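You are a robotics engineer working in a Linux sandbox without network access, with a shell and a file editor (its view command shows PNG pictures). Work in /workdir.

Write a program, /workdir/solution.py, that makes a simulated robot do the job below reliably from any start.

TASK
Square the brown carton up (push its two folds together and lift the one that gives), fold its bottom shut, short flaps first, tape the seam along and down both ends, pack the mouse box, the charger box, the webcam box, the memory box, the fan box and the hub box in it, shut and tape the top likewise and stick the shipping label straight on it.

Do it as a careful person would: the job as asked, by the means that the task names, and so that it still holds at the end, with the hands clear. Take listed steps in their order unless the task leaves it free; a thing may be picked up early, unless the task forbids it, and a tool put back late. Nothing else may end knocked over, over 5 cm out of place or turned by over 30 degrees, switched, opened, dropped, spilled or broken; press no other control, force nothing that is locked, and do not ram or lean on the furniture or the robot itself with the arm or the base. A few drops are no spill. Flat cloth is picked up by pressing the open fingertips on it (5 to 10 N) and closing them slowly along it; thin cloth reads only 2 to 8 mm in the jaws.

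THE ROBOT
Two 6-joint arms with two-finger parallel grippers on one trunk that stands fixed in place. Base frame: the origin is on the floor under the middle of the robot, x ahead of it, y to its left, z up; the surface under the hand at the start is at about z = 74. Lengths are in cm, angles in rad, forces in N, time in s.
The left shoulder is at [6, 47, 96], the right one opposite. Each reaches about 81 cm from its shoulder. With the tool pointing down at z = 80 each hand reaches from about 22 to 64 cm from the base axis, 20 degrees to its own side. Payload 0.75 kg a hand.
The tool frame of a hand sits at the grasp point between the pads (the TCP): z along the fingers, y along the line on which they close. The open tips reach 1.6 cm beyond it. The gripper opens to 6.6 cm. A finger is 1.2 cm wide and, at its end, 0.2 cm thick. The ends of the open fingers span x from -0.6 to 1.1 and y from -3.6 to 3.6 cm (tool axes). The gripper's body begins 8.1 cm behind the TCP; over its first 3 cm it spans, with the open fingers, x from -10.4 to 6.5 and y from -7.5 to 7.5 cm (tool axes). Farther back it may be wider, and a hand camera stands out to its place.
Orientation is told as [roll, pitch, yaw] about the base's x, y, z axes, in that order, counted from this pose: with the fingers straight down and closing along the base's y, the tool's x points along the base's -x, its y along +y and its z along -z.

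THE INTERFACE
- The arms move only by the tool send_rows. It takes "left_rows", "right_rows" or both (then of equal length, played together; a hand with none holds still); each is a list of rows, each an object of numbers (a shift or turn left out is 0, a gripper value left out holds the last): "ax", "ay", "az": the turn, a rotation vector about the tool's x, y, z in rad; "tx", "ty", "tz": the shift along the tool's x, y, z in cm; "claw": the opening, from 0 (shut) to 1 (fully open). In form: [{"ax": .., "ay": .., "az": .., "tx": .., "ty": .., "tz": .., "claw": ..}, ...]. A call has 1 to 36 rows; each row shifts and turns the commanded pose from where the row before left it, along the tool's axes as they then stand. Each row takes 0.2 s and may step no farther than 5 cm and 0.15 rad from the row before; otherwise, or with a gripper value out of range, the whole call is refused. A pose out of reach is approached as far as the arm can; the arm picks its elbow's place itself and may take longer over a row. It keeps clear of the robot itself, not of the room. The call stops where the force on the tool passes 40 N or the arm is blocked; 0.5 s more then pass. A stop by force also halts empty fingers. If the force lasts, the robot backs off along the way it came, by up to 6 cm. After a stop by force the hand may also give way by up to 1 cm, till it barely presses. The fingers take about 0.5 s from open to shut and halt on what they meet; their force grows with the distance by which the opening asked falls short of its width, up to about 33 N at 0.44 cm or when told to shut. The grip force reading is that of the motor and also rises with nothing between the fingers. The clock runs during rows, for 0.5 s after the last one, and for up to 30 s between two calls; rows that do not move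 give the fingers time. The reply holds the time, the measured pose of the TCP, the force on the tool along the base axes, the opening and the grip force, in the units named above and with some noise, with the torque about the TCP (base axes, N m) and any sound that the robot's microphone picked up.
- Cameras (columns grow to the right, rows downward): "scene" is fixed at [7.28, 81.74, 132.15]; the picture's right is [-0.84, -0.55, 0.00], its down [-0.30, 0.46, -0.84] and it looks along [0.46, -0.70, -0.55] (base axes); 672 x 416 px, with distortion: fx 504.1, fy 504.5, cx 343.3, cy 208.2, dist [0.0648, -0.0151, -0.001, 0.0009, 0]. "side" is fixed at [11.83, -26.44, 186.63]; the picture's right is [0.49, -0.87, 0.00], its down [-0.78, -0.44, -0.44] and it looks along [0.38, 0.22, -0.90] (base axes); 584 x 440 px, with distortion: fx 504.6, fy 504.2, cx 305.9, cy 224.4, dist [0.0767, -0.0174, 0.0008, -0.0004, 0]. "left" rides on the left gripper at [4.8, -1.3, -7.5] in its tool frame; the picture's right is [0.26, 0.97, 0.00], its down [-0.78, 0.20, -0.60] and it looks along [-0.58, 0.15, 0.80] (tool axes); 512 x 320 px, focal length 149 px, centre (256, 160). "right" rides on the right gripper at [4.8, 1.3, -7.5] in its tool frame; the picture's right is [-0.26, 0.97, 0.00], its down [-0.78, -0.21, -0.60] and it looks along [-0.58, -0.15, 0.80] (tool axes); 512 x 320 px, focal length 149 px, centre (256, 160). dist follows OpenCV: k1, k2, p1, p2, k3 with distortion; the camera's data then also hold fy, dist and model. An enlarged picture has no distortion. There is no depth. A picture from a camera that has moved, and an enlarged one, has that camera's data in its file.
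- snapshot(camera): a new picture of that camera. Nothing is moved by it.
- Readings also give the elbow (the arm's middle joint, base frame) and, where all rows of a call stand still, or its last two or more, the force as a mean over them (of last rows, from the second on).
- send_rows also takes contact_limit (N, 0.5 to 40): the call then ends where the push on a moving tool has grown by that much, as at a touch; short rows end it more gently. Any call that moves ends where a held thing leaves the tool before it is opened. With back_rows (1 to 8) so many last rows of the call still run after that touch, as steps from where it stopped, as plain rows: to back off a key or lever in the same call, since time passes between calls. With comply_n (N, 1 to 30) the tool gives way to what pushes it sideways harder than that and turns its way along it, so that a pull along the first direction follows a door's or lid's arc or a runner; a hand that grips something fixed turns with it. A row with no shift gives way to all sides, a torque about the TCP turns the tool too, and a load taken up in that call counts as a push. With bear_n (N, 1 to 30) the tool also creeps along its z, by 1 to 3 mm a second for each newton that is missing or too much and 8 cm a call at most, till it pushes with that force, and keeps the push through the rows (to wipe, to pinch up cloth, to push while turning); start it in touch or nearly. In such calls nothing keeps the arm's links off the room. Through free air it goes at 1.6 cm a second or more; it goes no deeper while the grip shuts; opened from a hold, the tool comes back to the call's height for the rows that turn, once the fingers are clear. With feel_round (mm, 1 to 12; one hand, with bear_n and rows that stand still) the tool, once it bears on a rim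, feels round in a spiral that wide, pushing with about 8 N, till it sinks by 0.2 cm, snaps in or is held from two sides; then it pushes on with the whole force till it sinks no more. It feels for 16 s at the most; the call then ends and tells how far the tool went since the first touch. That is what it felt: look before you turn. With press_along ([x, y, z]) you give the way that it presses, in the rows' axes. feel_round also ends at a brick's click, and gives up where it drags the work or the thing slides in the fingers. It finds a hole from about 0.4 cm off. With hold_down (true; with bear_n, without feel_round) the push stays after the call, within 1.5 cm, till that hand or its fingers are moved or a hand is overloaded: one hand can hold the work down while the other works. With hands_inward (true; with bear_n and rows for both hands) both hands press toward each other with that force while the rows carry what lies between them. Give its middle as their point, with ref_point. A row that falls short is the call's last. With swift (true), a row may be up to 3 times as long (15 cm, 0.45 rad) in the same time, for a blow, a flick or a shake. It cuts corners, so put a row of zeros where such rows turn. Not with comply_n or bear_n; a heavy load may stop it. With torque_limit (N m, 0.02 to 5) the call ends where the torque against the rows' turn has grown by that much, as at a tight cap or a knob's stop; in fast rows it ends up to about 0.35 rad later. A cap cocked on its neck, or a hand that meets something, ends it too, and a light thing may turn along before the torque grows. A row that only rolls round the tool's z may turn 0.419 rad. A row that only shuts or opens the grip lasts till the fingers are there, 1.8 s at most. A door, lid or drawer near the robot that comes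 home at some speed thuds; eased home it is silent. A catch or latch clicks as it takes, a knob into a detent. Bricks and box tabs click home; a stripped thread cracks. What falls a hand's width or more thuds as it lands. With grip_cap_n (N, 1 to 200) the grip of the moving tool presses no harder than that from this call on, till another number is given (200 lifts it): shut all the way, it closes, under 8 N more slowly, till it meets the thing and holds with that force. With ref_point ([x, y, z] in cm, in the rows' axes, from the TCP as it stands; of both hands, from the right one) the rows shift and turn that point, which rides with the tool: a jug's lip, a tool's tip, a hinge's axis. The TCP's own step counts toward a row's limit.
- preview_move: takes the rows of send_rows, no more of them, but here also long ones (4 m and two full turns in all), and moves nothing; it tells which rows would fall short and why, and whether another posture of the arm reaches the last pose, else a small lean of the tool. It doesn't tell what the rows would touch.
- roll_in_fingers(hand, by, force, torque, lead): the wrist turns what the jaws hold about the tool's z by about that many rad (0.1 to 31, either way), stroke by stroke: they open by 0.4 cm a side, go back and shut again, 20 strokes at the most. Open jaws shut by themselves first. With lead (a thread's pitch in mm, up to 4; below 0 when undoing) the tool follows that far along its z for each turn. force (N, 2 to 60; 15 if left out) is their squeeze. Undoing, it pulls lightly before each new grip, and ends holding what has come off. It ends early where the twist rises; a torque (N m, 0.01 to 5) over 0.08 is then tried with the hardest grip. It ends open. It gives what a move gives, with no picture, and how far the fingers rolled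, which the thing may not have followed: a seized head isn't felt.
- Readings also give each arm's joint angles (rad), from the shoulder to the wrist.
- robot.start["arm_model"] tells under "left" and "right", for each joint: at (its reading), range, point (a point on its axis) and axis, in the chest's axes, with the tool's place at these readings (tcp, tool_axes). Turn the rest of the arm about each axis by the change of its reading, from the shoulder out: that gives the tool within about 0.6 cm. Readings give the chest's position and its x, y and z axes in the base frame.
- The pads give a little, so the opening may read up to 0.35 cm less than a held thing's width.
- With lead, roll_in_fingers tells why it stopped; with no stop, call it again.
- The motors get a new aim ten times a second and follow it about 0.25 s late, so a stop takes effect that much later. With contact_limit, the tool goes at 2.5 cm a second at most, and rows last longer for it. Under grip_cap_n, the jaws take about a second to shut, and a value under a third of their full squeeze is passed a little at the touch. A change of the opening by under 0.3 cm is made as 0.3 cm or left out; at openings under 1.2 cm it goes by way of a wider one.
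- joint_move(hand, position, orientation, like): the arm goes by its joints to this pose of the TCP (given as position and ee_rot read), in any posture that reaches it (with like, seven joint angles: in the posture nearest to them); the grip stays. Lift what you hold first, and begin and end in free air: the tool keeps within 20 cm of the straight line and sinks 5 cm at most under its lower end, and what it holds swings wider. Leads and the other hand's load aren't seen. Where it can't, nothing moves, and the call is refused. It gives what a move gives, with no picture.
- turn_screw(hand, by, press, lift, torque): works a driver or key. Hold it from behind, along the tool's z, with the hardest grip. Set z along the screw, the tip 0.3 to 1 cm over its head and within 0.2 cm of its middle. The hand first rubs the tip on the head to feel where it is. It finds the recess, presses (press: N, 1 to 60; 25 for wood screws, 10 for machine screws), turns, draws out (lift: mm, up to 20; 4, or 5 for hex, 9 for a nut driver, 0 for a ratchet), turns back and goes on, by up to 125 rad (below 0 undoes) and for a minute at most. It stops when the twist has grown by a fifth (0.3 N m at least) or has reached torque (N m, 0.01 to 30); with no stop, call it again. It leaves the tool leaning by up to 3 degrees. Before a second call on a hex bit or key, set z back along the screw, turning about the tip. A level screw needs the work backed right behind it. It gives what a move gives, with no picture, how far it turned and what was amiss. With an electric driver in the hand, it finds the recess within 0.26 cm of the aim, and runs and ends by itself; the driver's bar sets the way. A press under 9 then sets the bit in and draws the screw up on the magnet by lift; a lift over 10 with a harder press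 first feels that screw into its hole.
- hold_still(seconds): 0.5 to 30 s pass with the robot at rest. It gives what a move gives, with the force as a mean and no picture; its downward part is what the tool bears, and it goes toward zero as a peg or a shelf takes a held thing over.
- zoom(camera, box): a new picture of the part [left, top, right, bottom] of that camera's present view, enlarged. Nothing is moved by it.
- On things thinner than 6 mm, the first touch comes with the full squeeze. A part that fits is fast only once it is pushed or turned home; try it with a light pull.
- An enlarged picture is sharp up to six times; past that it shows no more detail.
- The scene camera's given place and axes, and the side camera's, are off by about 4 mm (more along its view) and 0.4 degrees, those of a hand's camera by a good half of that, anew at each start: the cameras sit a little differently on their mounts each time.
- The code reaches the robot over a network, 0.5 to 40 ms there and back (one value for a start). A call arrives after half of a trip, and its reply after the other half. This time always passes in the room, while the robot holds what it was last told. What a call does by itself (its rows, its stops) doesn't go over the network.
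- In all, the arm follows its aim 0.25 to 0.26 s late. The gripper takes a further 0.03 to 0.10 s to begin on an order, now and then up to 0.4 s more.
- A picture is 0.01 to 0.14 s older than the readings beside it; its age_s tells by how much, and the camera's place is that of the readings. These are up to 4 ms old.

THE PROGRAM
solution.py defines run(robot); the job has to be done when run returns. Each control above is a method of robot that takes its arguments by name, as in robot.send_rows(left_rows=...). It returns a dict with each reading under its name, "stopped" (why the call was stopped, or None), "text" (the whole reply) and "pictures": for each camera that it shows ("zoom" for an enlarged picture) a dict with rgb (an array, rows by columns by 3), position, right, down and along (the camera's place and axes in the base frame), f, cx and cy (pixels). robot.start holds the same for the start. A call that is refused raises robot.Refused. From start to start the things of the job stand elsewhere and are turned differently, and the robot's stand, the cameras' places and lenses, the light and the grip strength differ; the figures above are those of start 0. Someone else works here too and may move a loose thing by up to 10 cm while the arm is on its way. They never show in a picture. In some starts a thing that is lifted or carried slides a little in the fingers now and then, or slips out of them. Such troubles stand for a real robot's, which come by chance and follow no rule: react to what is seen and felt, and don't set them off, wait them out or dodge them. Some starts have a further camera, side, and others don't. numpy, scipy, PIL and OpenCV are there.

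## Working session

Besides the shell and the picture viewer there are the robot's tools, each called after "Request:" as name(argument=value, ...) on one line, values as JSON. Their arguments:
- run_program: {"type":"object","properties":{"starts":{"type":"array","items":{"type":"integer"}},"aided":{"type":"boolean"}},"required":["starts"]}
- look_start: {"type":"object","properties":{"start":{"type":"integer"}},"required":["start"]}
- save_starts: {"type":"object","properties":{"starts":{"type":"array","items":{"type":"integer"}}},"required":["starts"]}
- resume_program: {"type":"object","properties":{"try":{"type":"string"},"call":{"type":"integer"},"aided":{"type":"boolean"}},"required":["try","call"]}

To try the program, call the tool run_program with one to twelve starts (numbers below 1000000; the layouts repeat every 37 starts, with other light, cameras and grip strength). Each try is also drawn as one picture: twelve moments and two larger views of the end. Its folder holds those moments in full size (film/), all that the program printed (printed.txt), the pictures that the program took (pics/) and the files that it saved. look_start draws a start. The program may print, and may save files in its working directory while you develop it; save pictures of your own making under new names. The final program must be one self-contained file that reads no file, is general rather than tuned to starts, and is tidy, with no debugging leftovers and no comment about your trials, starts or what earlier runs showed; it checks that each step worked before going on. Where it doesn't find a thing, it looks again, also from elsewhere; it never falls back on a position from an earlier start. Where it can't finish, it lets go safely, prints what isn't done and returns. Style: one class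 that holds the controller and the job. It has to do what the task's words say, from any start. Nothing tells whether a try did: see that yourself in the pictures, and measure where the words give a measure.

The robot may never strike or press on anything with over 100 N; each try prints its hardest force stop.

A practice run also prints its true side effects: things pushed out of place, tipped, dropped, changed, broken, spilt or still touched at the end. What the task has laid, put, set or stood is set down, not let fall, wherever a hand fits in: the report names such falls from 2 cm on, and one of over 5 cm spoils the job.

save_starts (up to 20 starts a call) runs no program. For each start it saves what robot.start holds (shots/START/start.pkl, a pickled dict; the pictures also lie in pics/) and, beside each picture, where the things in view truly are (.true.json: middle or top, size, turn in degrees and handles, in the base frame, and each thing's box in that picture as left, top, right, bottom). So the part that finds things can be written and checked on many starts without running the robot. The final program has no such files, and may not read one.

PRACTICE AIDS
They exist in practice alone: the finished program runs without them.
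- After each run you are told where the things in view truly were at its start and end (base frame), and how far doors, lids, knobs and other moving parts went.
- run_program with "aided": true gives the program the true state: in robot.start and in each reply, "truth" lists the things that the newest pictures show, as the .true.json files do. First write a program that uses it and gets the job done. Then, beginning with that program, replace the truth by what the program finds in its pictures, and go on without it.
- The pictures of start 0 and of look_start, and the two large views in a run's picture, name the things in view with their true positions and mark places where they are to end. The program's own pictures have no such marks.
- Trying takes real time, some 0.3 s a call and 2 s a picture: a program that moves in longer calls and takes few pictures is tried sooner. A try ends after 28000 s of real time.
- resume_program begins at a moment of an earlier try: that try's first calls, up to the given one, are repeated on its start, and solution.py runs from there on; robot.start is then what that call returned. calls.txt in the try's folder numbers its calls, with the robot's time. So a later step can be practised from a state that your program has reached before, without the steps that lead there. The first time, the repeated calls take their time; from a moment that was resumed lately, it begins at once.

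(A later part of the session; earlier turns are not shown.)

View /workdir/v/ver.png

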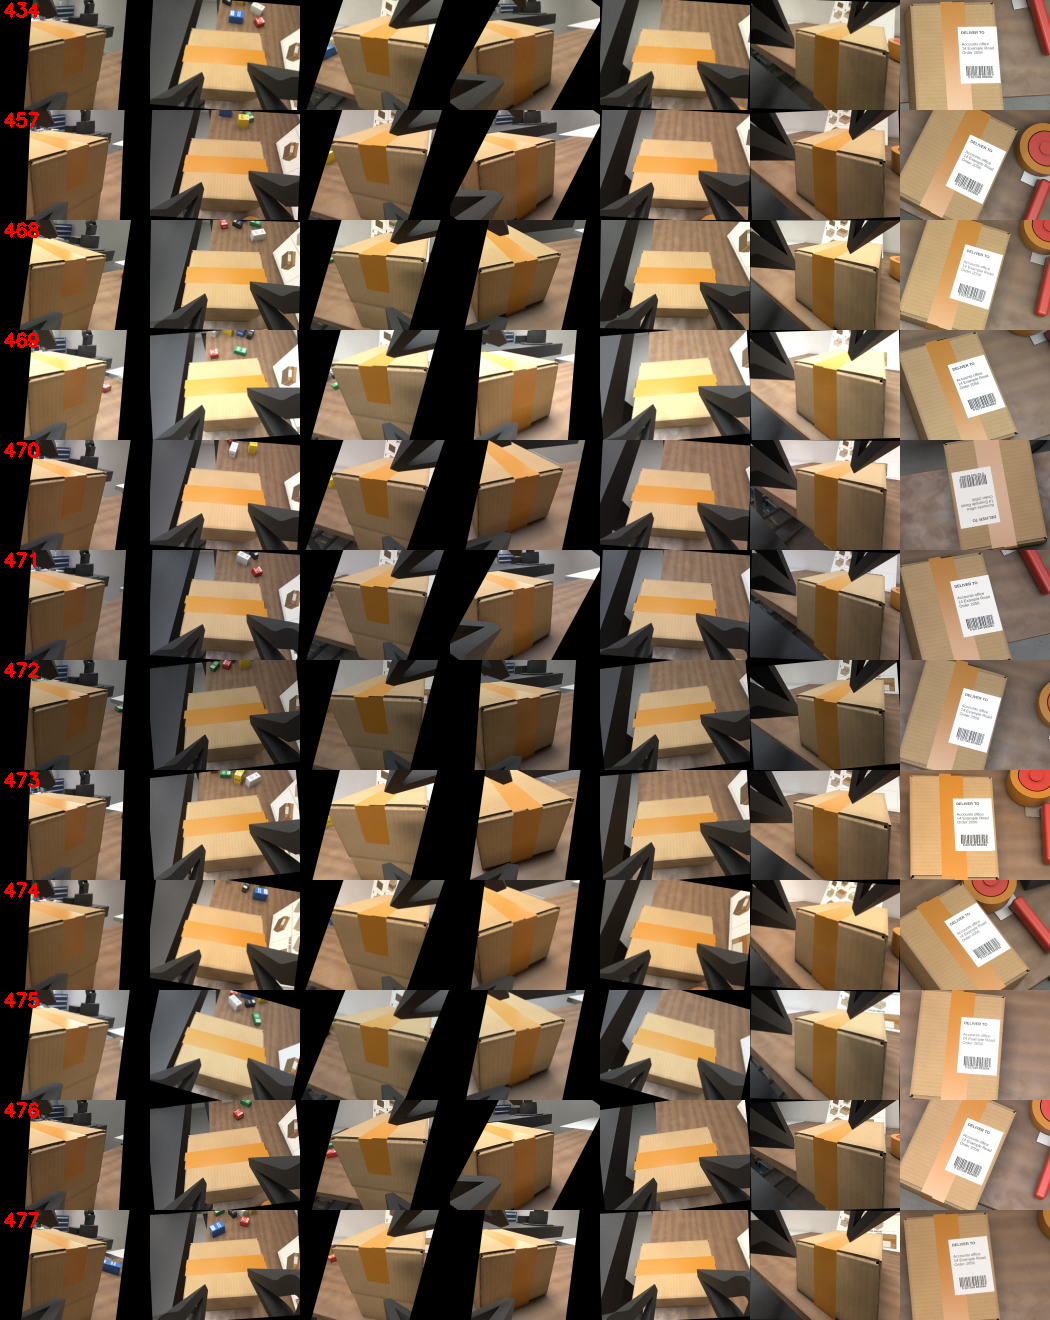

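```bash
cd /workdir && ./build final && cp solution.py x/final_144.py && wc -l solution.py && grep -n "truth\|open(\|pickle\|imwrite" solution.py; python3 -m pyflakes solution.py 2>/dev/null | head; tail -50 solution.py
```

```text
2318 solution.py
1688:    def break_open(self):
1732:        self.break_open()
            points = np.array([hand_points(pose, 3) for pose in poses])
            room = min(gap_between(np.vstack(points), others), gap_between(np.vstack(points[:2]), solids_of(carton)))
            if room > .6 and self.posture(hand, poses) is not None:
                frame = self.hover('carton', {hand: run}, 3)
                self.move({hand: [grasp]}, 4, frame)
                self.grip_flap(hand)
                self.move({hand: [self.holding(hand, home)]}, 4)
                self.let_go_of_flap(hand)
                self.find('carton', [hand], [index])
                return self.park(hand)

    def recover(self):
        """Takes the hands away and looks at the carton anew; long flaps that are not taped have sprung up."""
        for hand in LEFT, RIGHT:
            self.free_hand(hand)
        self.park(*HANDS)
        if not self.gun_home:
            return
        carton = self.things['carton']
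        if not self.tape_on_seam:
            carton.angles[3:] = np.minimum(carton.angles[3:], .7)
        loose = [0] if carton.kind == 'lying' else () if self.tape_on_seam else range(1, 5)
        place, axes = self.find('carton', loose=loose).pose
        if self.carton_home and (norm(place - self.carton_home[0]) > 2.5 or not -.06 < heading(axes[:, 0]) < .09):
            self.fetch_carton()
        for name in [name for name, item in self.things.items() if upset(item) and not self.in_carton(name)]:
            self.lay_flat(name)
        self.slide_gun_home()
        self.park(RIGHT)

    def attempt(self, *actions):
        """Whether the actions went through."""
        try:
            for action in actions:
                action()
        except Exception as trouble:
            print('Trouble:', trouble)
            return False
        return True

    def work(self):
        steps = self.steps()
        for done, (_, step) in enumerate(steps):
            if not self.attempt(step) and not any(self.attempt(self.recover, step) for _ in range(RETRIES)):
                self.attempt(self.recover)
                return print('Not done:', '; '.join(title for title, _ in steps[done:]))


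def run(robot):
    Packer(robot).work()
```

Request:
run_program(starts=[500,501,502,503,504,505,506,507,508,509,510,511])

```text
start 500: the program ran to its end; ended at 1308 s after 878 calls; force stops 1, the hardest at 42 N; side effects: none; picture: runs/144_start500/film.png
truly, at the start (base frame, cm): brown carton middle [29.0, 15.2, 74.2], turned -82.0 degrees; mouse box middle [58.6, 12.4, 75.9], turned 23.0 degrees; brown carton inside top [24.6, 14.6, 82.3], turned -82.0 degrees; charger box middle [38.5, 45.0, 75.7], turned 37.0 degrees; webcam box middle [52.2, -2.4, 76.3], turned -170.0 degrees; memory box middle [55.6, 53.1, 75.0], turned -70.0 degrees; fan box middle [41.4, 32.0, 75.2], turned 136.0 degrees; hub box middle [58.3, 42.4, 75.2], turned -130.0 degrees; shipping label middle [43.7, -37.6, 81.5], turned -109.0 degrees; label feeder middle [46.2, -38.4, 77.7], turned -109.0 degrees; brown carton left top flap middle [37.3, 19.3, 74.8], turned to 0.0 degrees (shut 90.0, open 0.0); brown carton left wall middle [28.6, 18.2, 74.8], turned to 2.0 degrees (shut 90.0, open 0.0); brown carton front top flap middle [38.1, 16.4, 74.2], turned to 0.0 degrees (shut 90.0, open 0.0); brown carton left bottom flap middle [19.9, 17.0, 74.8], turned to 0.0 degrees (shut 90.0, open 0.0); brown carton front bottom flap middle [19.9, 14.0, 74.2], turned to 0.0 degrees (shut 90.0, open 0.0); red tape gun middle [42.2, -20.9, 76.9], turned -7.0 degrees
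truly, at the end (base frame, cm): brown carton middle [38.2, -9.8, 79.2], turned 179.0 degrees; mouse box middle [38.1, -3.6, 76.2], turned 179.0 degrees; brown carton inside top [38.3, -1.7, 74.8], turned 179.0 degrees; charger box middle [38.4, -4.1, 79.8], turned 180.0 degrees; webcam box middle [38.8, 3.8, 76.8], turned 89.0 degrees; memory box middle [31.8, -2.8, 75.7], turned 1.0 degrees; fan box middle [45.2, -5.7, 75.9], turned -91.0 degrees; hub box middle [44.2, 1.7, 75.9], turned -1.0 degrees; shipping label middle [38.5, -5.4, 84.5], turned -90.0 degrees; label feeder middle [46.2, -38.4, 77.7], turned -109.0 degrees
truly, parts that move: brown carton left top flap turns from 90 (shut) to 0 (open) degrees: 0 at the start, 0 to 144.5 on the way, 89.9 at the end; brown carton left wall turns from 90 (shut) to 0 (open) degrees: 2 at the start, 2 to 100.1 on the way, 90.3 at the end; brown carton front top flap turns from 90 (shut) to 0 (open) degrees: 0 at the start, -156.8 to 90.3 on the way, 90.2 at the end; brown carton left bottom flap turns from 90 (shut) to 0 (open) degrees: 0 at the start, 0 to 143.2 on the way, 89.7 at the end; brown carton front bottom flap turns from 90 (shut) to 0 (open) degrees: 0 at the start, -1.6 to 90.3 on the way, 90 at the end; brown carton back top flap turns from 90 (shut) to 0 (open) degrees: 0 at the start, -150.4 to 90.3 on the way, 90.1 at the end; brown carton back wall turns from 90 (shut) to 0 (open) degrees: 178 at the start, 45 to 178 on the way, 89.7 at the end; brown carton back bottom flap turns from 90 (shut) to 0 (open) degrees: 0 at the start, -2.9 to 90.3 on the way, 90 at the end
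Trouble: the arm stopped short (stopped in row 10 (left hand): the force on the tool passed its limit at 42 N (the readings are from after the stop); the commanded pose is now the measured one)

start 501: the program ran to its end; ended at 1236 s after 863 calls; force stops 0; side effects: none; picture: runs/144_start501/film.png
truly, at the start (base frame, cm): mouse box middle [31.9, 41.3, 75.9], turned -144.0 degrees; brown carton inside top [40.2, 19.1, 82.3], turned -95.0 degrees; charger box middle [34.3, 55.1, 75.7], turned -114.0 degrees; webcam box middle [65.0, 35.7, 76.3], turned 151.0 degrees; memory box middle [52.9, 51.4, 75.0], turned -70.0 degrees; fan box middle [48.2, 37.6, 75.2], turned 77.0 degrees; hub box middle [63.6, 14.7, 75.2], turned -59.0 degrees; shipping label middle [47.0, -41.0, 81.5], turned -63.0 degrees; brown carton back bottom flap middle [34.1, 3.6, 75.1], turned to 0.0 degrees (shut 90.0, open 0.0); brown carton right bottom flap middle [34.2, 0.5, 74.5], turned to -0.0 degrees (shut 90.0, open 0.0); brown carton back wall middle [43.2, 2.8, 75.1], turned to 178.0 degrees (shut 90.0, open 0.0); brown carton right wall middle [43.0, -0.3, 74.5], turned to 2.0 degrees (shut 90.0, open 0.0); brown carton front bottom flap middle [35.5, 19.5, 74.2], turned to 0.0 degrees (shut 90.0, open 0.0); brown carton left bottom flap middle [36.2, 22.5, 74.8], turned to 0.0 degrees (shut 90.0, open 0.0); brown carton back top flap middle [52.3, 2.0, 75.1], turned to 0.0 degrees (shut 90.0, open 0.0); brown carton left wall middle [44.9, 21.7, 74.8], turned to 2.0 degrees (shut 90.0, open 0.0)
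truly, at the end (base frame, cm): brown carton middle [37.3, -11.1, 79.2], turned 179.0 degrees; mouse box middle [37.5, -5.7, 76.2], turned -1.0 degrees; brown carton inside top [37.6, -2.9, 74.8], turned 179.0 degrees; charger box middle [37.5, -5.4, 79.8], turned -2.0 degrees; webcam box middle [38.1, 2.3, 76.8], turned -92.0 degrees; memory box middle [31.1, -4.5, 75.7], turned -1.0 degrees; fan box middle [44.4, -7.5, 75.9], turned 90.0 degrees; hub box middle [43.6, 0.3, 75.9], turned 176.0 degrees; shipping label middle [37.9, -7.1, 84.5], turned -90.0 degrees; label feeder middle [49.3, -39.8, 77.7], turned -63.0 degrees
truly, parts that move: brown carton back bottom flap turns from 90 (shut) to 0 (open) degrees: 0 at the start, -2.4 to 90.3 on the way, 90 at the end; brown carton right bottom flap turns from 90 (shut) to 0 (open) degrees: -0 at the start, -0 to 142.1 on the way, 89.7 at the end; brown carton back wall turns from 90 (shut) to 0 (open) degrees: 178 at the start, 45 to 178 on the way, 89.6 at the end; brown carton right wall turns from 90 (shut) to 0 (open) degrees: 2 at the start, 2 to 135 on the way, 90.4 at the end; brown carton front bottom flap turns from 90 (shut) to 0 (open) degrees: 0 at the start, -1.3 to 90.3 on the way, 90 at the end; brown carton left bottom flap turns from 90 (shut) to 0 (open) degrees: 0 at the start, 0 to 141.7 on the way, 89.7 at the end; brown carton back top flap turns from 90 (shut) to 0 (open) degrees: 0 at the start, -152 to 90.3 on the way, 90.2 at the end; brown carton left wall turns from 90 (shut) to 0 (open) degrees: 2 at the start, 2 to 99.3 on the way, 90.4 at the end

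start 502: the program ran to its end; ended at 1367 s after 973 calls; force stops 0; side effects: none; picture: runs/144_start502/film.png
truly, at the start (base frame, cm): brown carton middle [41.9, 10.7, 74.2], turned -77.0 degrees; mouse box middle [39.5, 31.9, 75.9], turned -16.0 degrees; brown carton inside top [37.5, 9.7, 82.3], turned -77.0 degrees; charger box middle [38.0, 44.1, 75.7], turned -176.0 degrees; webcam box middle [62.2, 36.6, 76.3], turned -172.0 degrees; memory box middle [57.4, 47.3, 75.0], turned -39.0 degrees; fan box middle [30.2, 32.5, 75.2], turned 97.0 degrees; hub box middle [57.3, 20.4, 75.2], turned -128.0 degrees; shipping label middle [62.7, -38.5, 81.5], turned -101.0 degrees; brown carton back bottom flap middle [36.5, -6.9, 75.1], turned to 0.0 degrees (shut 90.0, open 0.0); brown carton front bottom flap middle [33.0, 8.7, 74.2], turned to 0.0 degrees (shut 90.0, open 0.0); brown carton left bottom flap middle [32.7, 11.7, 74.8], turned to 0.0 degrees (shut 90.0, open 0.0); brown carton back wall middle [45.4, -4.8, 75.1], turned to 178.0 degrees (shut 90.0, open 0.0); brown carton left wall middle [41.2, 13.7, 74.8], turned to 2.0 degrees (shut 90.0, open 0.0); brown carton back top flap middle [54.3, -2.8, 75.1], turned to 0.0 degrees (shut 90.0, open 0.0); brown carton left top flap middle [49.7, 15.6, 74.8], turned to 0.0 degrees (shut 90.0, open 0.0)
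truly, at the end (base frame, cm): brown carton middle [37.1, -11.9, 79.2], turned 178.0 degrees; mouse box middle [37.3, -6.4, 76.2], turned -1.0 degrees; charger box middle [37.5, -6.5, 79.8], turned -2.0 degrees; webcam box middle [38.1, 1.6, 76.8], turned 88.0 degrees; memory box middle [31.1, -5.0, 75.7], turned -2.0 degrees; fan box middle [43.9, -7.9, 75.9], turned 178.0 degrees; hub box middle [43.6, -0.7, 75.9], turned 175.0 degrees; shipping label middle [37.9, -7.7, 84.5], turned -91.0 degrees
truly, parts that move: brown carton back bottom flap turns from 90 (shut) to 0 (open) degrees: 0 at the start, -2.6 to 90.3 on the way, 90 at the end; brown carton front bottom flap turns from 90 (shut) to 0 (open) degrees: 0 at the start, -0.5 to 90.3 on the way, 90 at the end; brown carton left bottom flap turns from 90 (shut) to 0 (open) degrees: 0 at the start, 0 to 143.4 on the way, 89.7 at the end; brown carton back wall turns from 90 (shut) to 0 (open) degrees: 178 at the start, 45 to 178 on the way, 89.3 at the end; brown carton left wall turns from 90 (shut) to 0 (open) degrees: 2 at the start, 2 to 96.4 on the way, 90.7 at the end; brown carton back top flap turns from 90 (shut) to 0 (open) degrees: 0 at the start, -150.3 to 90.3 on the way, 90.2 at the end; brown carton left top flap turns from 90 (shut) to 0 (open) degrees: 0 at the start, 0 to 146 on the way, 89.9 at the end; brown carton front top flap turns from 90 (shut) to 0 (open) degrees: 0 at the start, -150.1 to 90.3 on the way, 90.2 at the end
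Trouble: the arm stopped short (stopped in row 3 (left hand): the held thing left the tool; the commanded pose is now the measured one)
Trouble: the arm stopped short (stopped in row 14 (left hand): the held thing left the tool; the commanded pose is now the measured one)

start 503: the program ran to its end; ended at 1257 s after 863 calls; force stops 0; side effects: none; picture: runs/144_start503/film.png
truly, at the start (base frame, cm): brown carton middle [43.0, -2.0, 74.2], turned -90.0 degrees; mouse box middle [38.1, 36.1, 75.9], turned -75.0 degrees; brown carton inside top [38.5, -2.0, 82.3], turned -90.0 degrees; charger box middle [31.3, 15.4, 75.7], turned 94.0 degrees; webcam box middle [64.8, 10.8, 76.3], turned -74.0 degrees; memory box middle [55.9, 32.7, 75.0], turned -70.0 degrees; fan box middle [50.2, 18.0, 75.2], turned -156.0 degrees; hub box middle [63.0, 23.4, 75.2], turned -169.0 degrees; shipping label middle [53.5, -52.5, 81.5], turned -90.0 degrees; brown carton back bottom flap middle [33.9, -18.0, 75.1], turned to 0.0 degrees (shut 90.0, open 0.0); brown carton front bottom flap middle [33.9, -2.0, 74.2], turned to 0.0 degrees (shut 90.0, open 0.0); brown carton left bottom flap middle [34.3, 1.0, 74.8], turned to 0.0 degrees (shut 90.0, open 0.0); brown carton back wall middle [43.0, -18.0, 75.1], turned to 178.0 degrees (shut 90.0, open 0.0); brown carton left wall middle [43.0, 1.0, 74.8], turned to 2.0 degrees (shut 90.0, open 0.0); brown carton back top flap middle [52.1, -18.0, 75.1], turned to 0.0 degrees (shut 90.0, open 0.0); brown carton front top flap middle [52.1, -2.0, 74.2], turned to 0.0 degrees (shut 90.0, open 0.0)
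truly, at the end (base frame, cm): brown carton middle [37.3, -13.3, 79.2], turned 180.0 degrees; mouse box middle [37.5, -8.1, 76.2], turned -1.0 degrees; brown carton inside top [37.4, -5.1, 74.8], turned 180.0 degrees; charger box middle [37.4, -7.5, 79.8], turned 180.0 degrees; webcam box middle [37.8, 0.2, 77.0], turned 87.0 degrees; memory box middle [30.8, -6.8, 75.7], turned -1.0 degrees; fan box middle [44.1, -9.3, 75.9], turned 87.0 degrees; hub box middle [43.3, -2.0, 75.9], turned -3.0 degrees; shipping label middle [37.5, -9.1, 84.5], turned -88.0 degrees; red tape gun middle [45.2, -37.5, 76.9], turned 0.0 degrees; label feeder middle [56.1, -52.5, 77.7], turned -90.0 degrees
truly, parts that move: brown carton back bottom flap turns from 90 (shut) to 0 (open) degrees: 0 at the start, -2.5 to 90.3 on the way, 90 at the end; brown carton front bottom flap turns from 90 (shut) to 0 (open) degrees: 0 at the start, -1 to 90.3 on the way, 90 at the end; brown carton left bottom flap turns from 90 (shut) to 0 (open) degrees: 0 at the start, 0 to 142.2 on the way, 89.7 at the end; brown carton back wall turns from 90 (shut) to 0 (open) degrees: 178 at the start, 45 to 178 on the way, 88.9 at the end; brown carton left wall turns from 90 (shut) to 0 (open) degrees: 2 at the start, 2 to 99 on the way, 91.1 at the end; brown carton back top flap turns from 90 (shut) to 0 (open) degrees: 0 at the start, -151.1 to 90.3 on the way, 90.2 at the end; brown carton front top flap turns from 90 (shut) to 0 (open) degrees: 0 at the start, -151.1 to 90.3 on the way, 90.2 at the end; brown carton left top flap turns from 90 (shut) to 0 (open) degrees: 0 at the start, 0 to 145.6 on the way, 89.9 at the end

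start 504: the program ran to its end; ended at 1264 s after 891 calls; force stops 0; side effects: none; picture: runs/144_start504/film.png
truly, at the start (base frame, cm): brown carton middle [32.9, 5.0, 74.2], turned -71.0 degrees; mouse box middle [36.3, 25.4, 75.9], turned -112.0 degrees; brown carton inside top [28.7, 3.6, 82.3], turned -71.0 degrees; charger box middle [30.2, 39.8, 75.7], turned -144.0 degrees; webcam box middle [51.9, 42.7, 76.3], turned -151.0 degrees; memory box middle [63.7, 35.4, 75.0], turned 159.0 degrees; fan box middle [58.0, 16.6, 75.2], turned 65.0 degrees; hub box middle [48.3, 20.9, 75.2], turned -58.0 degrees; shipping label middle [54.4, -45.6, 81.5], turned -67.0 degrees; brown carton back wall middle [38.2, -10.1, 75.1], turned to 178.0 degrees (shut 90.0, open 0.0); brown carton back bottom flap middle [29.5, -13.1, 75.1], turned to 0.0 degrees (shut 90.0, open 0.0); brown carton back top flap middle [46.8, -7.1, 75.1], turned to 0.0 degrees (shut 90.0, open 0.0); brown carton right bottom flap middle [30.9, -15.8, 74.5], turned to -0.0 degrees (shut 90.0, open 0.0); brown carton left wall middle [32.0, 7.9, 74.8], turned to 2.0 degrees (shut 90.0, open 0.0); brown carton front bottom flap middle [24.3, 2.1, 74.2], turned to 0.0 degrees (shut 90.0, open 0.0); brown carton left bottom flap middle [23.7, 5.0, 74.8], turned to 0.0 degrees (shut 90.0, open 0.0)
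truly, at the end (base frame, cm): brown carton middle [37.7, -14.0, 79.2], turned 179.0 degrees; mouse box middle [37.7, -9.1, 76.2], turned -2.0 degrees; brown carton inside top [37.9, -5.9, 74.8], turned 179.0 degrees; charger box middle [37.8, -8.7, 79.8], turned -2.0 degrees; webcam box middle [38.4, -0.7, 77.0], turned 87.0 degrees; memory box middle [31.8, -7.4, 75.7], turned 178.0 degrees; fan box middle [44.3, -10.3, 75.9], turned 89.0 degrees; hub box middle [43.9, -2.5, 75.9], turned 1.0 degrees; shipping label middle [37.8, -10.0, 84.5], turned -92.0 degrees; label feeder middle [56.8, -44.6, 77.7], turned -67.0 degrees; red tape gun middle [43.2, -25.1, 76.9], turned 3.0 degrees
truly, parts that move: brown carton back wall turns from 90 (shut) to 0 (open) degrees: 178 at the start, 45 to 178 on the way, 89.3 at the end; brown carton back bottom flap turns from 90 (shut) to 0 (open) degrees: 0 at the start, -2.6 to 90.3 on the way, 90 at the end; brown carton back top flap turns from 90 (shut) to 0 (open) degrees: 0 at the start, -152.2 to 90.3 on the way, 90.2 at the end; brown carton right bottom flap turns from 90 (shut) to 0 (open) degrees: -0 at the start, -0 to 141.9 on the way, 89.7 at the end; brown carton left wall turns from 90 (shut) to 0 (open) degrees: 2 at the start, 2 to 94 on the way, 90.7 at the end; brown carton front bottom flap turns from 90 (shut) to 0 (open) degrees: 0 at the start, -0.9 to 90.3 on the way, 90 at the end; brown carton left bottom flap turns from 90 (shut) to 0 (open) degrees: 0 at the start, -0.1 to 142.3 on the way, 89.7 at the end; brown carton left top flap turns from 90 (shut) to 0 (open) degrees: 0 at the start, 0 to 143.8 on the way, 89.9 at the end

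start 505: the program ran to its end; ended at 1370 s after 923 calls; force stops 0; side effects: none; picture: runs/144_start505/film.png
truly, at the start (base frame, cm): brown carton middle [43.0, 11.5, 74.2], turned -75.0 degrees; mouse box middle [39.5, 38.6, 75.9], turned -145.0 degrees; brown carton inside top [38.6, 10.4, 82.3], turned -75.0 degrees; charger box middle [58.5, 39.7, 75.7], turned 105.0 degrees; webcam box middle [53.5, 31.7, 76.3], turned -97.0 degrees; memory box middle [58.6, 53.3, 75.0], turned -112.0 degrees; fan box middle [33.8, 50.3, 75.2], turned 13.0 degrees; hub box middle [44.3, 51.2, 75.2], turned -122.0 degrees; shipping label middle [51.9, -41.0, 81.5], turned -76.0 degrees; brown carton back bottom flap middle [38.1, -6.2, 75.1], turned to 0.0 degrees (shut 90.0, open 0.0); brown carton front bottom flap middle [34.1, 9.2, 74.2], turned to 0.0 degrees (shut 90.0, open 0.0); brown carton right bottom flap middle [39.3, -9.0, 74.5], turned to -0.0 degrees (shut 90.0, open 0.0); brown carton left bottom flap middle [33.7, 12.3, 74.8], turned to 0.0 degrees (shut 90.0, open 0.0); brown carton back wall middle [47.0, -3.9, 75.1], turned to 178.0 degrees (shut 90.0, open 0.0); brown carton right wall middle [47.7, -6.9, 74.5], turned to 2.0 degrees (shut 90.0, open 0.0); brown carton left wall middle [42.2, 14.5, 74.8], turned to 2.0 degrees (shut 90.0, open 0.0)
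truly, at the end (base frame, cm): brown carton middle [38.0, -13.8, 79.2], turned -180.0 degrees; mouse box middle [38.1, -8.7, 76.2], turned 0.0 degrees; charger box middle [38.2, -8.0, 79.8], turned 180.0 degrees; webcam box middle [38.6, -0.4, 77.0], turned 87.0 degrees; memory box middle [32.1, -7.3, 75.7], turned 2.0 degrees; fan box middle [45.3, -9.6, 75.9], turned 178.0 degrees; hub box middle [43.9, -2.1, 75.9], turned -4.0 degrees; shipping label middle [38.4, -9.6, 84.5], turned -89.0 degrees; label feeder middle [54.5, -40.3, 77.7], turned -76.0 degrees
truly, parts that move: brown carton back bottom flap turns from 90 (shut) to 0 (open) degrees: 0 at the start, -2.7 to 90.3 on the way, 90 at the end; brown carton front bottom flap turns from 90 (shut) to 0 (open) degrees: 0 at the start, -1.1 to 90.3 on the way, 90 at the end; brown carton right bottom flap turns from 90 (shut) to 0 (open) degrees: -0 at the start, -0 to 142.2 on the way, 89.7 at the end; brown carton left bottom flap turns from 90 (shut) to 0 (open) degrees: 0 at the start, 0 to 143.3 on the way, 89.7 at the end; brown carton back wall turns from 90 (shut) to 0 (open) degrees: 178 at the start, 45 to 178 on the way, 88.9 at the end; brown carton right wall turns from 90 (shut) to 0 (open) degrees: 2 at the start, 2 to 135 on the way, 91.1 at the end; brown carton left wall turns from 90 (shut) to 0 (open) degrees: 2 at the start, 2 to 99.2 on the way, 91.1 at the end; brown carton left top flap turns from 90 (shut) to 0 (open) degrees: 0 at the start, 0 to 145.7 on the way, 89.9 at the end
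Trouble: the roller finds no hold on the end of the carton

start 506: the program ran to its end; ended at 1261 s after 873 calls; force stops 0; side effects: none; picture: runs/144_start506/film.png
truly, at the start (base frame, cm): mouse box middle [32.9, 21.8, 75.9], turned -117.0 degrees; brown carton inside top [44.1, 1.6, 82.3], turned -126.0 degrees; charger box middle [50.4, 19.6, 75.7], turned 179.0 degrees; webcam box middle [43.9, 42.6, 76.3], turned 122.0 degrees; memory box middle [49.4, 32.9, 75.0], turned 66.0 degrees; fan box middle [31.1, 32.1, 75.2], turned 94.0 degrees; hub box middle [68.3, 30.4, 75.2], turned 167.0 degrees; shipping label middle [59.0, -46.9, 81.5], turned -102.0 degrees; brown carton back bottom flap middle [30.9, -8.5, 75.1], turned to 0.0 degrees (shut 90.0, open 0.0); brown carton right bottom flap middle [29.4, -11.2, 74.5], turned to -0.0 degrees (shut 90.0, open 0.0); brown carton left bottom flap middle [42.5, 6.5, 74.8], turned to 0.0 degrees (shut 90.0, open 0.0); brown carton back wall middle [38.2, -14.0, 75.1], turned to 178.0 degrees (shut 90.0, open 0.0); brown carton front bottom flap middle [40.4, 4.3, 74.2], turned to 0.0 degrees (shut 90.0, open 0.0); brown carton right wall middle [36.4, -16.4, 74.5], turned to 2.0 degrees (shut 90.0, open 0.0); brown carton left wall middle [49.5, 1.3, 74.8], turned to 2.0 degrees (shut 90.0, open 0.0); brown carton back top flap middle [45.6, -19.4, 75.1], turned to 0.0 degrees (shut 90.0, open 0.0)
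truly, at the end (base frame, cm): brown carton middle [37.9, -13.8, 79.2], turned 180.0 degrees; mouse box middle [38.0, -8.5, 76.2], turned -1.0 degrees; brown carton inside top [37.9, -5.7, 74.8], turned 180.0 degrees; charger box middle [38.3, -8.1, 79.8], turned 0.0 degrees; webcam box middle [38.4, -0.3, 76.8], turned -91.0 degrees; memory box middle [31.6, -7.2, 75.7], turned -178.0 degrees; fan box middle [44.9, -10.0, 75.9], turned 180.0 degrees; hub box middle [43.9, -2.2, 75.9], turned 179.0 degrees; shipping label middle [38.6, -9.5, 84.5], turned -90.0 degrees; red tape gun middle [47.9, -30.8, 76.9], turned 3.0 degrees; label feeder middle [61.5, -47.4, 77.7], turned -102.0 degrees
truly, parts that move: brown carton back bottom flap turns from 90 (shut) to 0 (open) degrees: 0 at the start, -3.5 to 90.3 on the way, 90 at the end; brown carton right bottom flap turns from 90 (shut) to 0 (open) degrees: -0 at the start, -0 to 141.9 on the way, 89.7 at the end; brown carton left bottom flap turns from 90 (shut) to 0 (open) degrees: 0 at the start, 0 to 143.1 on the way, 89.7 at the end; brown carton back wall turns from 90 (shut) to 0 (open) degrees: 178 at the start, 45 to 178 on the way, 89.4 at the end; brown carton front bottom flap turns from 90 (shut) to 0 (open) degrees: 0 at the start, -1.3 to 90.3 on the way, 90 at the end; brown carton right wall turns from 90 (shut) to 0 (open) degrees: 2 at the start, 2 to 135 on the way, 90.6 at the end; brown carton left wall turns from 90 (shut) to 0 (open) degrees: 2 at the start, 2 to 101.7 on the way, 90.6 at the end; brown carton back top flap turns from 90 (shut) to 0 (open) degrees: 0 at the start, -150.7 to 90.3 on the way, 90.2 at the end

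start 507: the program ran to its end; ended at 1212 s after 864 calls; force stops 0; side effects: none; picture: runs/144_start507/film.png
truly, at the start (base frame, cm): brown carton middle [48.0, 8.0, 74.2], turned -90.0 degrees; mouse box middle [39.6, 31.2, 75.9], turned 97.0 degrees; brown carton inside top [43.5, 8.0, 82.3], turned -90.0 degrees; charger box middle [41.8, 43.3, 75.7], turned -13.0 degrees; webcam box middle [55.9, 46.7, 76.3], turned 176.0 degrees; memory box middle [52.3, 27.0, 75.0], turned 103.0 degrees; fan box middle [62.3, 28.8, 75.2], turned 166.0 degrees; hub box middle [70.2, 32.9, 75.2], turned 1.0 degrees; shipping label middle [58.5, -42.5, 81.5], turned -90.0 degrees; brown carton back bottom flap middle [38.9, -8.0, 75.1], turned to 0.0 degrees (shut 90.0, open 0.0); brown carton front bottom flap middle [38.9, 8.0, 74.2], turned to 0.0 degrees (shut 90.0, open 0.0); brown carton left bottom flap middle [39.3, 11.0, 74.8], turned to 0.0 degrees (shut 90.0, open 0.0); brown carton back wall middle [48.0, -8.0, 75.1], turned to 178.0 degrees (shut 90.0, open 0.0); brown carton left wall middle [48.0, 11.0, 74.8], turned to 2.0 degrees (shut 90.0, open 0.0); brown carton left top flap middle [56.7, 11.0, 74.8], turned to 0.0 degrees (shut 90.0, open 0.0); brown carton back top flap middle [57.1, -8.0, 75.1], turned to 0.0 degrees (shut 90.0, open 0.0)
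truly, at the end (base frame, cm): brown carton middle [36.9, -12.9, 79.2], turned 179.0 degrees; mouse box middle [37.1, -8.0, 76.2], turned 178.0 degrees; charger box middle [37.2, -7.5, 79.8], turned -3.0 degrees; webcam box middle [37.7, 0.6, 77.0], turned 88.0 degrees; memory box middle [30.9, -6.2, 75.7], turned 177.0 degrees; fan box middle [44.1, -9.0, 75.9], turned 178.0 degrees; hub box middle [43.2, -1.6, 75.9], turned 1.0 degrees; shipping label middle [37.2, -8.6, 84.5], turned -90.0 degrees
truly, parts that move: brown carton back bottom flap turns from 90 (shut) to 0 (open) degrees: 0 at the start, -3.5 to 90.3 on the way, 90 at the end; brown carton front bottom flap turns from 90 (shut) to 0 (open) degrees: 0 at the start, -1.4 to 90.3 on the way, 90 at the end; brown carton left bottom flap turns from 90 (shut) to 0 (open) degrees: 0 at the start, 0 to 143.4 on the way, 89.7 at the end; brown carton back wall turns from 90 (shut) to 0 (open) degrees: 178 at the start, 45 to 178 on the way, 88.7 at the end; brown carton left wall turns from 90 (shut) to 0 (open) degrees: 2 at the start, 2 to 98.6 on the way, 91.3 at the end; brown carton left top flap turns from 90 (shut) to 0 (open) degrees: 0 at the start, 0 to 146 on the way, 89.9 at the end; brown carton back top flap turns from 90 (shut) to 0 (open) degrees: 0 at the start, -151.9 to 90.3 on the way, 90.2 at the end; brown carton front top flap turns from 90 (shut) to 0 (open) degrees: 0 at the start, -150.1 to 90.3 on the way, 90.2 at the end

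start 508: the program ran to its end; ended at 982 s after 555 calls; force stops 0; side effects: none; picture: runs/144_start508/film.png
truly, at the start (base frame, cm): brown carton middle [48.2, 15.3, 74.2], turned -78.0 degrees; mouse box middle [43.1, 37.3, 75.9], turned -93.0 degrees; brown carton inside top [43.8, 14.4, 82.3], turned -78.0 degrees; charger box middle [50.4, 46.7, 75.7], turned 59.0 degrees; webcam box middle [46.0, 56.5, 76.3], turned 66.0 degrees; memory box middle [67.8, 45.5, 75.0], turned 128.0 degrees; fan box middle [59.8, 35.7, 75.2], turned 112.0 degrees; hub box middle [65.3, 21.3, 75.2], turned -141.0 degrees; shipping label middle [54.1, -37.0, 81.5], turned -103.0 degrees; brown carton left bottom flap middle [39.0, 16.4, 74.8], turned to 0.0 degrees (shut 90.0, open 0.0); brown carton back bottom flap middle [42.7, -2.3, 75.1], turned to 0.0 degrees (shut 90.0, open 0.0); brown carton left wall middle [47.5, 18.3, 74.8], turned to 2.0 degrees (shut 90.0, open 0.0); brown carton front bottom flap middle [39.3, 13.4, 74.2], turned to 0.0 degrees (shut 90.0, open 0.0); brown carton back wall middle [51.6, -0.3, 75.1], turned to 178.0 degrees (shut 90.0, open 0.0); brown carton left top flap middle [56.1, 20.2, 74.8], turned to 0.0 degrees (shut 90.0, open 0.0); brown carton front top flap middle [57.1, 17.3, 74.2], turned to 0.0 degrees (shut 90.0, open 0.0)
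truly, at the end (base frame, cm): brown carton middle [37.6, -0.5, 79.2], turned 178.0 degrees; mouse box middle [43.1, 37.3, 75.9], turned -93.0 degrees; brown carton inside top [37.8, 7.7, 74.8], turned 178.0 degrees; charger box middle [50.4, 46.7, 75.7], turned 59.0 degrees; webcam box middle [46.0, 56.5, 76.3], turned 66.0 degrees; memory box middle [55.1, 57.0, 75.0], turned -180.0 degrees; fan box middle [59.8, 35.7, 75.2], turned 112.0 degrees; hub box middle [41.0, 78.8, 75.8], turned -157.0 degrees; shipping label middle [54.1, -37.0, 81.5], turned -103.0 degrees; brown carton back top flap middle [38.3, 20.0, 84.5], turned to -86.8 degrees (shut 90.0, open 0.0); label feeder middle [56.6, -37.6, 77.7], turned -103.0 degrees
truly, parts that move: brown carton left bottom flap turns from 90 (shut) to 0 (open) degrees: 0 at the start, 0 to 142.2 on the way, 89.9 at the end; brown carton back bottom flap turns from 90 (shut) to 0 (open) degrees: 0 at the start, -2.6 to 90.3 on the way, 90.1 at the end; brown carton left wall turns from 90 (shut) to 0 (open) degrees: 2 at the start, 2 to 96.4 on the way, 90.4 at the end; brown carton front bottom flap turns from 90 (shut) to 0 (open) degrees: 0 at the start, -0.9 to 90.3 on the way, 90.1 at the end; brown carton back wall turns from 90 (shut) to 0 (open) degrees: 178 at the start, 45 to 178 on the way, 89.6 at the end; brown carton left top flap turns from 90 (shut) to 0 (open) degrees: 0 at the start, 0 to 0.5 on the way, 0.5 at the end; brown carton front top flap turns from 90 (shut) to 0 (open) degrees: 0 at the start, -155.3 to 4.1 on the way, -91.2 at the end; brown carton back top flap turns from 90 (shut) to 0 (open) degrees: 0 at the start, -148.1 to 1.8 on the way, -86.8 at the end
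Trouble: the arm stopped short (stopped in row 1 (left hand): the held thing left the tool; the commanded pose is now the measured one)
Trouble: the hub does not lie flat
Trouble: the hub cannot be laid flat
Trouble: the hub cannot be laid flat
Trouble: the hub cannot be laid flat
Trouble: the hub cannot be laid flat
Trouble: the hub cannot be laid flat
Not done: pack the hub box; pack the fan box; pack the memory box; pack the webcam box; pack the mouse box; pack the charger box; fold the short top flaps; push the carton to the tape gun; shut and tape the top; peel the label off; lay it on the carton; press it down; take the hands away

start 509: the program ran to its end; ended at 1308 s after 905 calls; force stops 0; side effects: none; picture: runs/144_start509/film.png
truly, at the start (base frame, cm): brown carton middle [47.4, 8.8, 74.2], turned -98.0 degrees; mouse box middle [39.9, 28.2, 75.9], turned -119.0 degrees; brown carton inside top [42.9, 9.4, 82.3], turned -98.0 degrees; charger box middle [29.3, 25.0, 75.7], turned 173.0 degrees; webcam box middle [64.3, 20.5, 76.3], turned 125.0 degrees; memory box middle [31.8, 48.2, 75.0], turned -36.0 degrees; fan box middle [64.6, 10.6, 75.2], turned 151.0 degrees; hub box middle [54.6, 27.8, 75.2], turned -88.0 degrees; shipping label middle [63.7, -44.0, 81.5], turned -117.0 degrees; brown carton back bottom flap middle [36.1, -5.8, 75.1], turned to 0.0 degrees (shut 90.0, open 0.0); brown carton back wall middle [45.2, -7.1, 75.1], turned to 178.0 degrees (shut 90.0, open 0.0); brown carton front bottom flap middle [38.3, 10.0, 74.2], turned to 0.0 degrees (shut 90.0, open 0.0); brown carton left bottom flap middle [39.1, 13.0, 74.8], turned to 0.0 degrees (shut 90.0, open 0.0); brown carton left wall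 middle [47.8, 11.8, 74.8], turned to 2.0 degrees (shut 90.0, open 0.0); brown carton back top flap middle [54.2, -8.3, 75.1], turned to 0.0 degrees (shut 90.0, open 0.0); red tape gun middle [41.8, -27.2, 76.9], turned 1.0 degrees
truly, at the end (base frame, cm): brown carton middle [36.8, -12.9, 79.2], turned 179.0 degrees; mouse box middle [36.9, -7.8, 76.2], turned -1.0 degrees; brown carton inside top [36.8, -4.7, 74.8], turned 179.0 degrees; charger box middle [36.7, -7.2, 79.8], turned 178.0 degrees; webcam box middle [37.5, 0.6, 76.8], turned -93.0 degrees; memory box middle [30.8, -6.1, 75.7], turned 0.0 degrees; fan box middle [43.7, -8.9, 75.9], turned -180.0 degrees; hub box middle [43.2, -1.6, 75.9], turned -2.0 degrees; shipping label middle [37.3, -8.9, 84.5], turned -92.0 degrees; red tape gun middle [42.1, -26.9, 76.9], turned 2.0 degrees
truly, parts that move: brown carton back bottom flap turns from 90 (shut) to 0 (open) degrees: 0 at the start, -3.1 to 90.3 on the way, 90 at the end; brown carton back wall turns from 90 (shut) to 0 (open) degrees: 178 at the start, 45 to 178 on the way, 88.8 at the end; brown carton front bottom flap turns from 90 (shut) to 0 (open) degrees: 0 at the start, -1.1 to 90.3 on the way, 90 at the end; brown carton left bottom flap turns from 90 (shut) to 0 (open) degrees: 0 at the start, 0 to 142.6 on the way, 89.7 at the end; brown carton left wall turns from 90 (shut) to 0 (open) degrees: 2 at the start, 2 to 97.6 on the way, 91.2 at the end; brown carton back top flap turns from 90 (shut) to 0 (open) degrees: 0 at the start, -150.4 to 90.3 on the way, 90.2 at the end; brown carton left top flap turns from 90 (shut) to 0 (open) degrees: 0 at the start, 0 to 144.7 on the way, 89.9 at the end; brown carton front top flap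 turns from 90 (shut) to 0 (open) degrees: 0 at the start, -152.1 to 90.3 on the way, 90.2 at the end

start 510: the program ran to its end; ended at 1289 s after 884 calls; force stops 0; side effects: none; picture: runs/144_start510/film.png
truly, at the start (base frame, cm): brown carton middle [29.1, 9.5, 74.2], turned -84.0 degrees; mouse box middle [37.3, 31.6, 75.9], turned 145.0 degrees; brown carton inside top [24.7, 9.0, 82.3], turned -84.0 degrees; charger box middle [59.5, 39.1, 75.7], turned 117.0 degrees; webcam box middle [54.4, 5.7, 76.3], turned -129.0 degrees; memory box middle [40.9, 48.8, 75.0], turned 78.0 degrees; fan box middle [63.4, 26.6, 75.2], turned 158.0 degrees; hub box middle [49.1, 21.9, 75.2], turned -41.0 degrees; shipping label middle [37.5, -44.7, 81.5], turned -105.0 degrees; brown carton back wall middle [30.9, -6.4, 75.1], turned to 178.0 degrees (shut 90.0, open 0.0); brown carton back bottom flap middle [21.8, -7.4, 75.1], turned to 0.0 degrees (shut 90.0, open 0.0); brown carton back top flap middle [39.9, -5.4, 75.1], turned to 0.0 degrees (shut 90.0, open 0.0); brown carton left wall middle [28.8, 12.5, 74.8], turned to 2.0 degrees (shut 90.0, open 0.0); brown carton front bottom flap middle [20.0, 8.5, 74.2], turned to 0.0 degrees (shut 90.0, open 0.0); brown carton front top flap middle [38.2, 10.5, 74.2], turned to 0.0 degrees (shut 90.0, open 0.0); brown carton left bottom flap middle [20.1, 11.5, 74.8], turned to 0.0 degrees (shut 90.0, open 0.0)
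truly, at the end (base frame, cm): brown carton middle [37.6, -13.1, 79.2], turned 180.0 degrees; mouse box middle [37.7, -8.2, 76.2], turned 180.0 degrees; brown carton inside top [37.7, -5.0, 74.8], turned 180.0 degrees; charger box middle [37.9, -7.6, 79.8], turned 180.0 degrees; webcam box middle [38.2, 0.3, 76.8], turned 89.0 degrees; memory box middle [31.6, -6.4, 75.7], turned -179.0 degrees; fan box middle [44.8, -8.9, 75.9], turned -90.0 degrees; hub box middle [43.7, -2.1, 75.9], turned -3.0 degrees; shipping label middle [38.0, -8.8, 84.5], turned -90.0 degrees; label feeder middle [40.0, -45.4, 77.7], turned -105.0 degrees
truly, parts that move: brown carton back wall turns from 90 (shut) to 0 (open) degrees: 178 at the start, 45 to 178 on the way, 89.2 at the end; brown carton back bottom flap turns from 90 (shut) to 0 (open) degrees: 0 at the start, -3.2 to 90.3 on the way, 90 at the end; brown carton back top flap turns from 90 (shut) to 0 (open) degrees: 0 at the start, -149.5 to 90.3 on the way, 90.1 at the end; brown carton left wall turns from 90 (shut) to 0 (open) degrees: 2 at the start, 2 to 101 on the way, 90.8 at the end; brown carton front bottom flap turns from 90 (shut) to 0 (open) degrees: 0 at the start, -1.3 to 90.4 on the way, 90 at the end; brown carton front top flap turns from 90 (shut) to 0 (open) degrees: 0 at the start, -154.6 to 90.3 on the way, 90.2 at the end; brown carton left bottom flap turns from 90 (shut) to 0 (open) degrees: 0 at the start, 0 to 143 on the way, 89.7 at the end; brown carton left top flap turns from 90 (shut) to 0 (open) degrees: 0 at the start, 0 to 144.9 on the way, 89.9 at the end

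start 511: the program ran to its end; ended at 1265 s after 885 calls; force stops 0; side effects: none; picture: runs/144_start511/film.png
truly, at the start (base frame, cm): brown carton middle [45.2, 17.3, 74.2], turned -92.0 degrees; mouse box middle [32.7, 36.4, 75.9], turned 46.0 degrees; brown carton inside top [40.7, 17.5, 82.3], turned -92.0 degrees; charger box middle [32.3, 59.6, 75.7], turned -149.0 degrees; webcam box middle [46.5, 38.4, 76.3], turned -137.0 degrees; memory box middle [54.6, 60.9, 75.0], turned 110.0 degrees; fan box middle [56.0, 36.6, 75.2], turned 7.0 degrees; hub box middle [49.0, 51.1, 75.2], turned -24.0 degrees; shipping label middle [43.2, -32.7, 81.5], turned -106.0 degrees; brown carton back bottom flap middle [35.4, 1.7, 75.1], turned to 0.0 degrees (shut 90.0, open 0.0); brown carton right bottom flap middle [35.7, -1.3, 74.5], turned to -0.0 degrees (shut 90.0, open 0.0); brown carton back wall middle [44.5, 1.3, 75.1], turned to 178.0 degrees (shut 90.0, open 0.0); brown carton front bottom flap middle [36.1, 17.7, 74.2], turned to 0.0 degrees (shut 90.0, open 0.0); brown carton left bottom flap middle [36.6, 20.7, 74.8], turned to 0.0 degrees (shut 90.0, open 0.0); red tape gun middle [43.1, -16.9, 76.9], turned -2.0 degrees; brown carton back top flap middle [53.7, 1.0, 75.1], turned to 0.0 degrees (shut 90.0, open 0.0)
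truly, at the end (base frame, cm): brown carton middle [37.1, -11.8, 79.2], turned 179.0 degrees; mouse box middle [37.1, -5.9, 76.2], turned -3.0 degrees; brown carton inside top [37.2, -3.6, 74.8], turned 179.0 degrees; charger box middle [37.4, -6.1, 79.8], turned -1.0 degrees; webcam box middle [37.9, 1.5, 77.9], turned 86.0 degrees; memory box middle [30.8, -4.9, 75.7], turned -1.0 degrees; fan box middle [44.1, -8.1, 75.9], turned 177.0 degrees; hub box middle [43.6, -0.7, 75.9], turned -5.0 degrees; shipping label middle [37.6, -8.1, 84.5], turned -93.0 degrees; label feeder middle [45.6, -33.5, 77.7], turned -105.0 degrees
truly, parts that move: brown carton back bottom flap turns from 90 (shut) to 0 (open) degrees: 0 at the start, -2.9 to 90.3 on the way, 90 at the end; brown carton right bottom flap turns from 90 (shut) to 0 (open) degrees: -0 at the start, -0 to 141 on the way, 89.7 at the end; brown carton back wall turns from 90 (shut) to 0 (open) degrees: 178 at the start, 45 to 178 on the way, 88.2 at the end; brown carton front bottom flap turns from 90 (shut) to 0 (open) degrees: 0 at the start, -0.9 to 90.3 on the way, 90 at the end; brown carton left bottom flap turns from 90 (shut) to 0 (open) degrees: 0 at the start, 0 to 141.4 on the way, 89.7 at the end; brown carton back top flap turns from 90 (shut) to 0 (open) degrees: 0 at the start, -152.7 to 90.3 on the way, 90.2 at the end; brown carton left wall turns from 90 (shut) to 0 (open) degrees: 2 at the start, 2 to 97.9 on the way, 91.8 at the end; brown carton left top flap turns from 90 (shut) to 0 (open) degrees: 0 at the start, 0 to 146.1 on the way, 89.9 at the end
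```

```bash
cd /workdir; W=150 H=110 python3 ver.py 144 500 501 502 503 504 505 506 507 509 510 511; ls runs/144_start508 runs/144_start508/pics | head -20; grep -n "held thing" runs/144_start508/calls.txt | cut -c1-200; tail -5 runs/144_start508/calls.txt | cut -c1-200
```

```text
runs/144_start508:
calls.txt
film
film.png
pics
printed.txt
solution.py

runs/144_start508/pics:
000_left.json
000_left.png
000_right.json
000_right.png
000_scene.json
000_scene.png
000_side.json
000_side.png
006_zoom.json
006_zoom.png
007_zoom.json
551 977.1 s send_rows
552 977.1 s zoom
553 981.5 s send_rows
554 981.5 s zoom
555 981.5 s zoom
```

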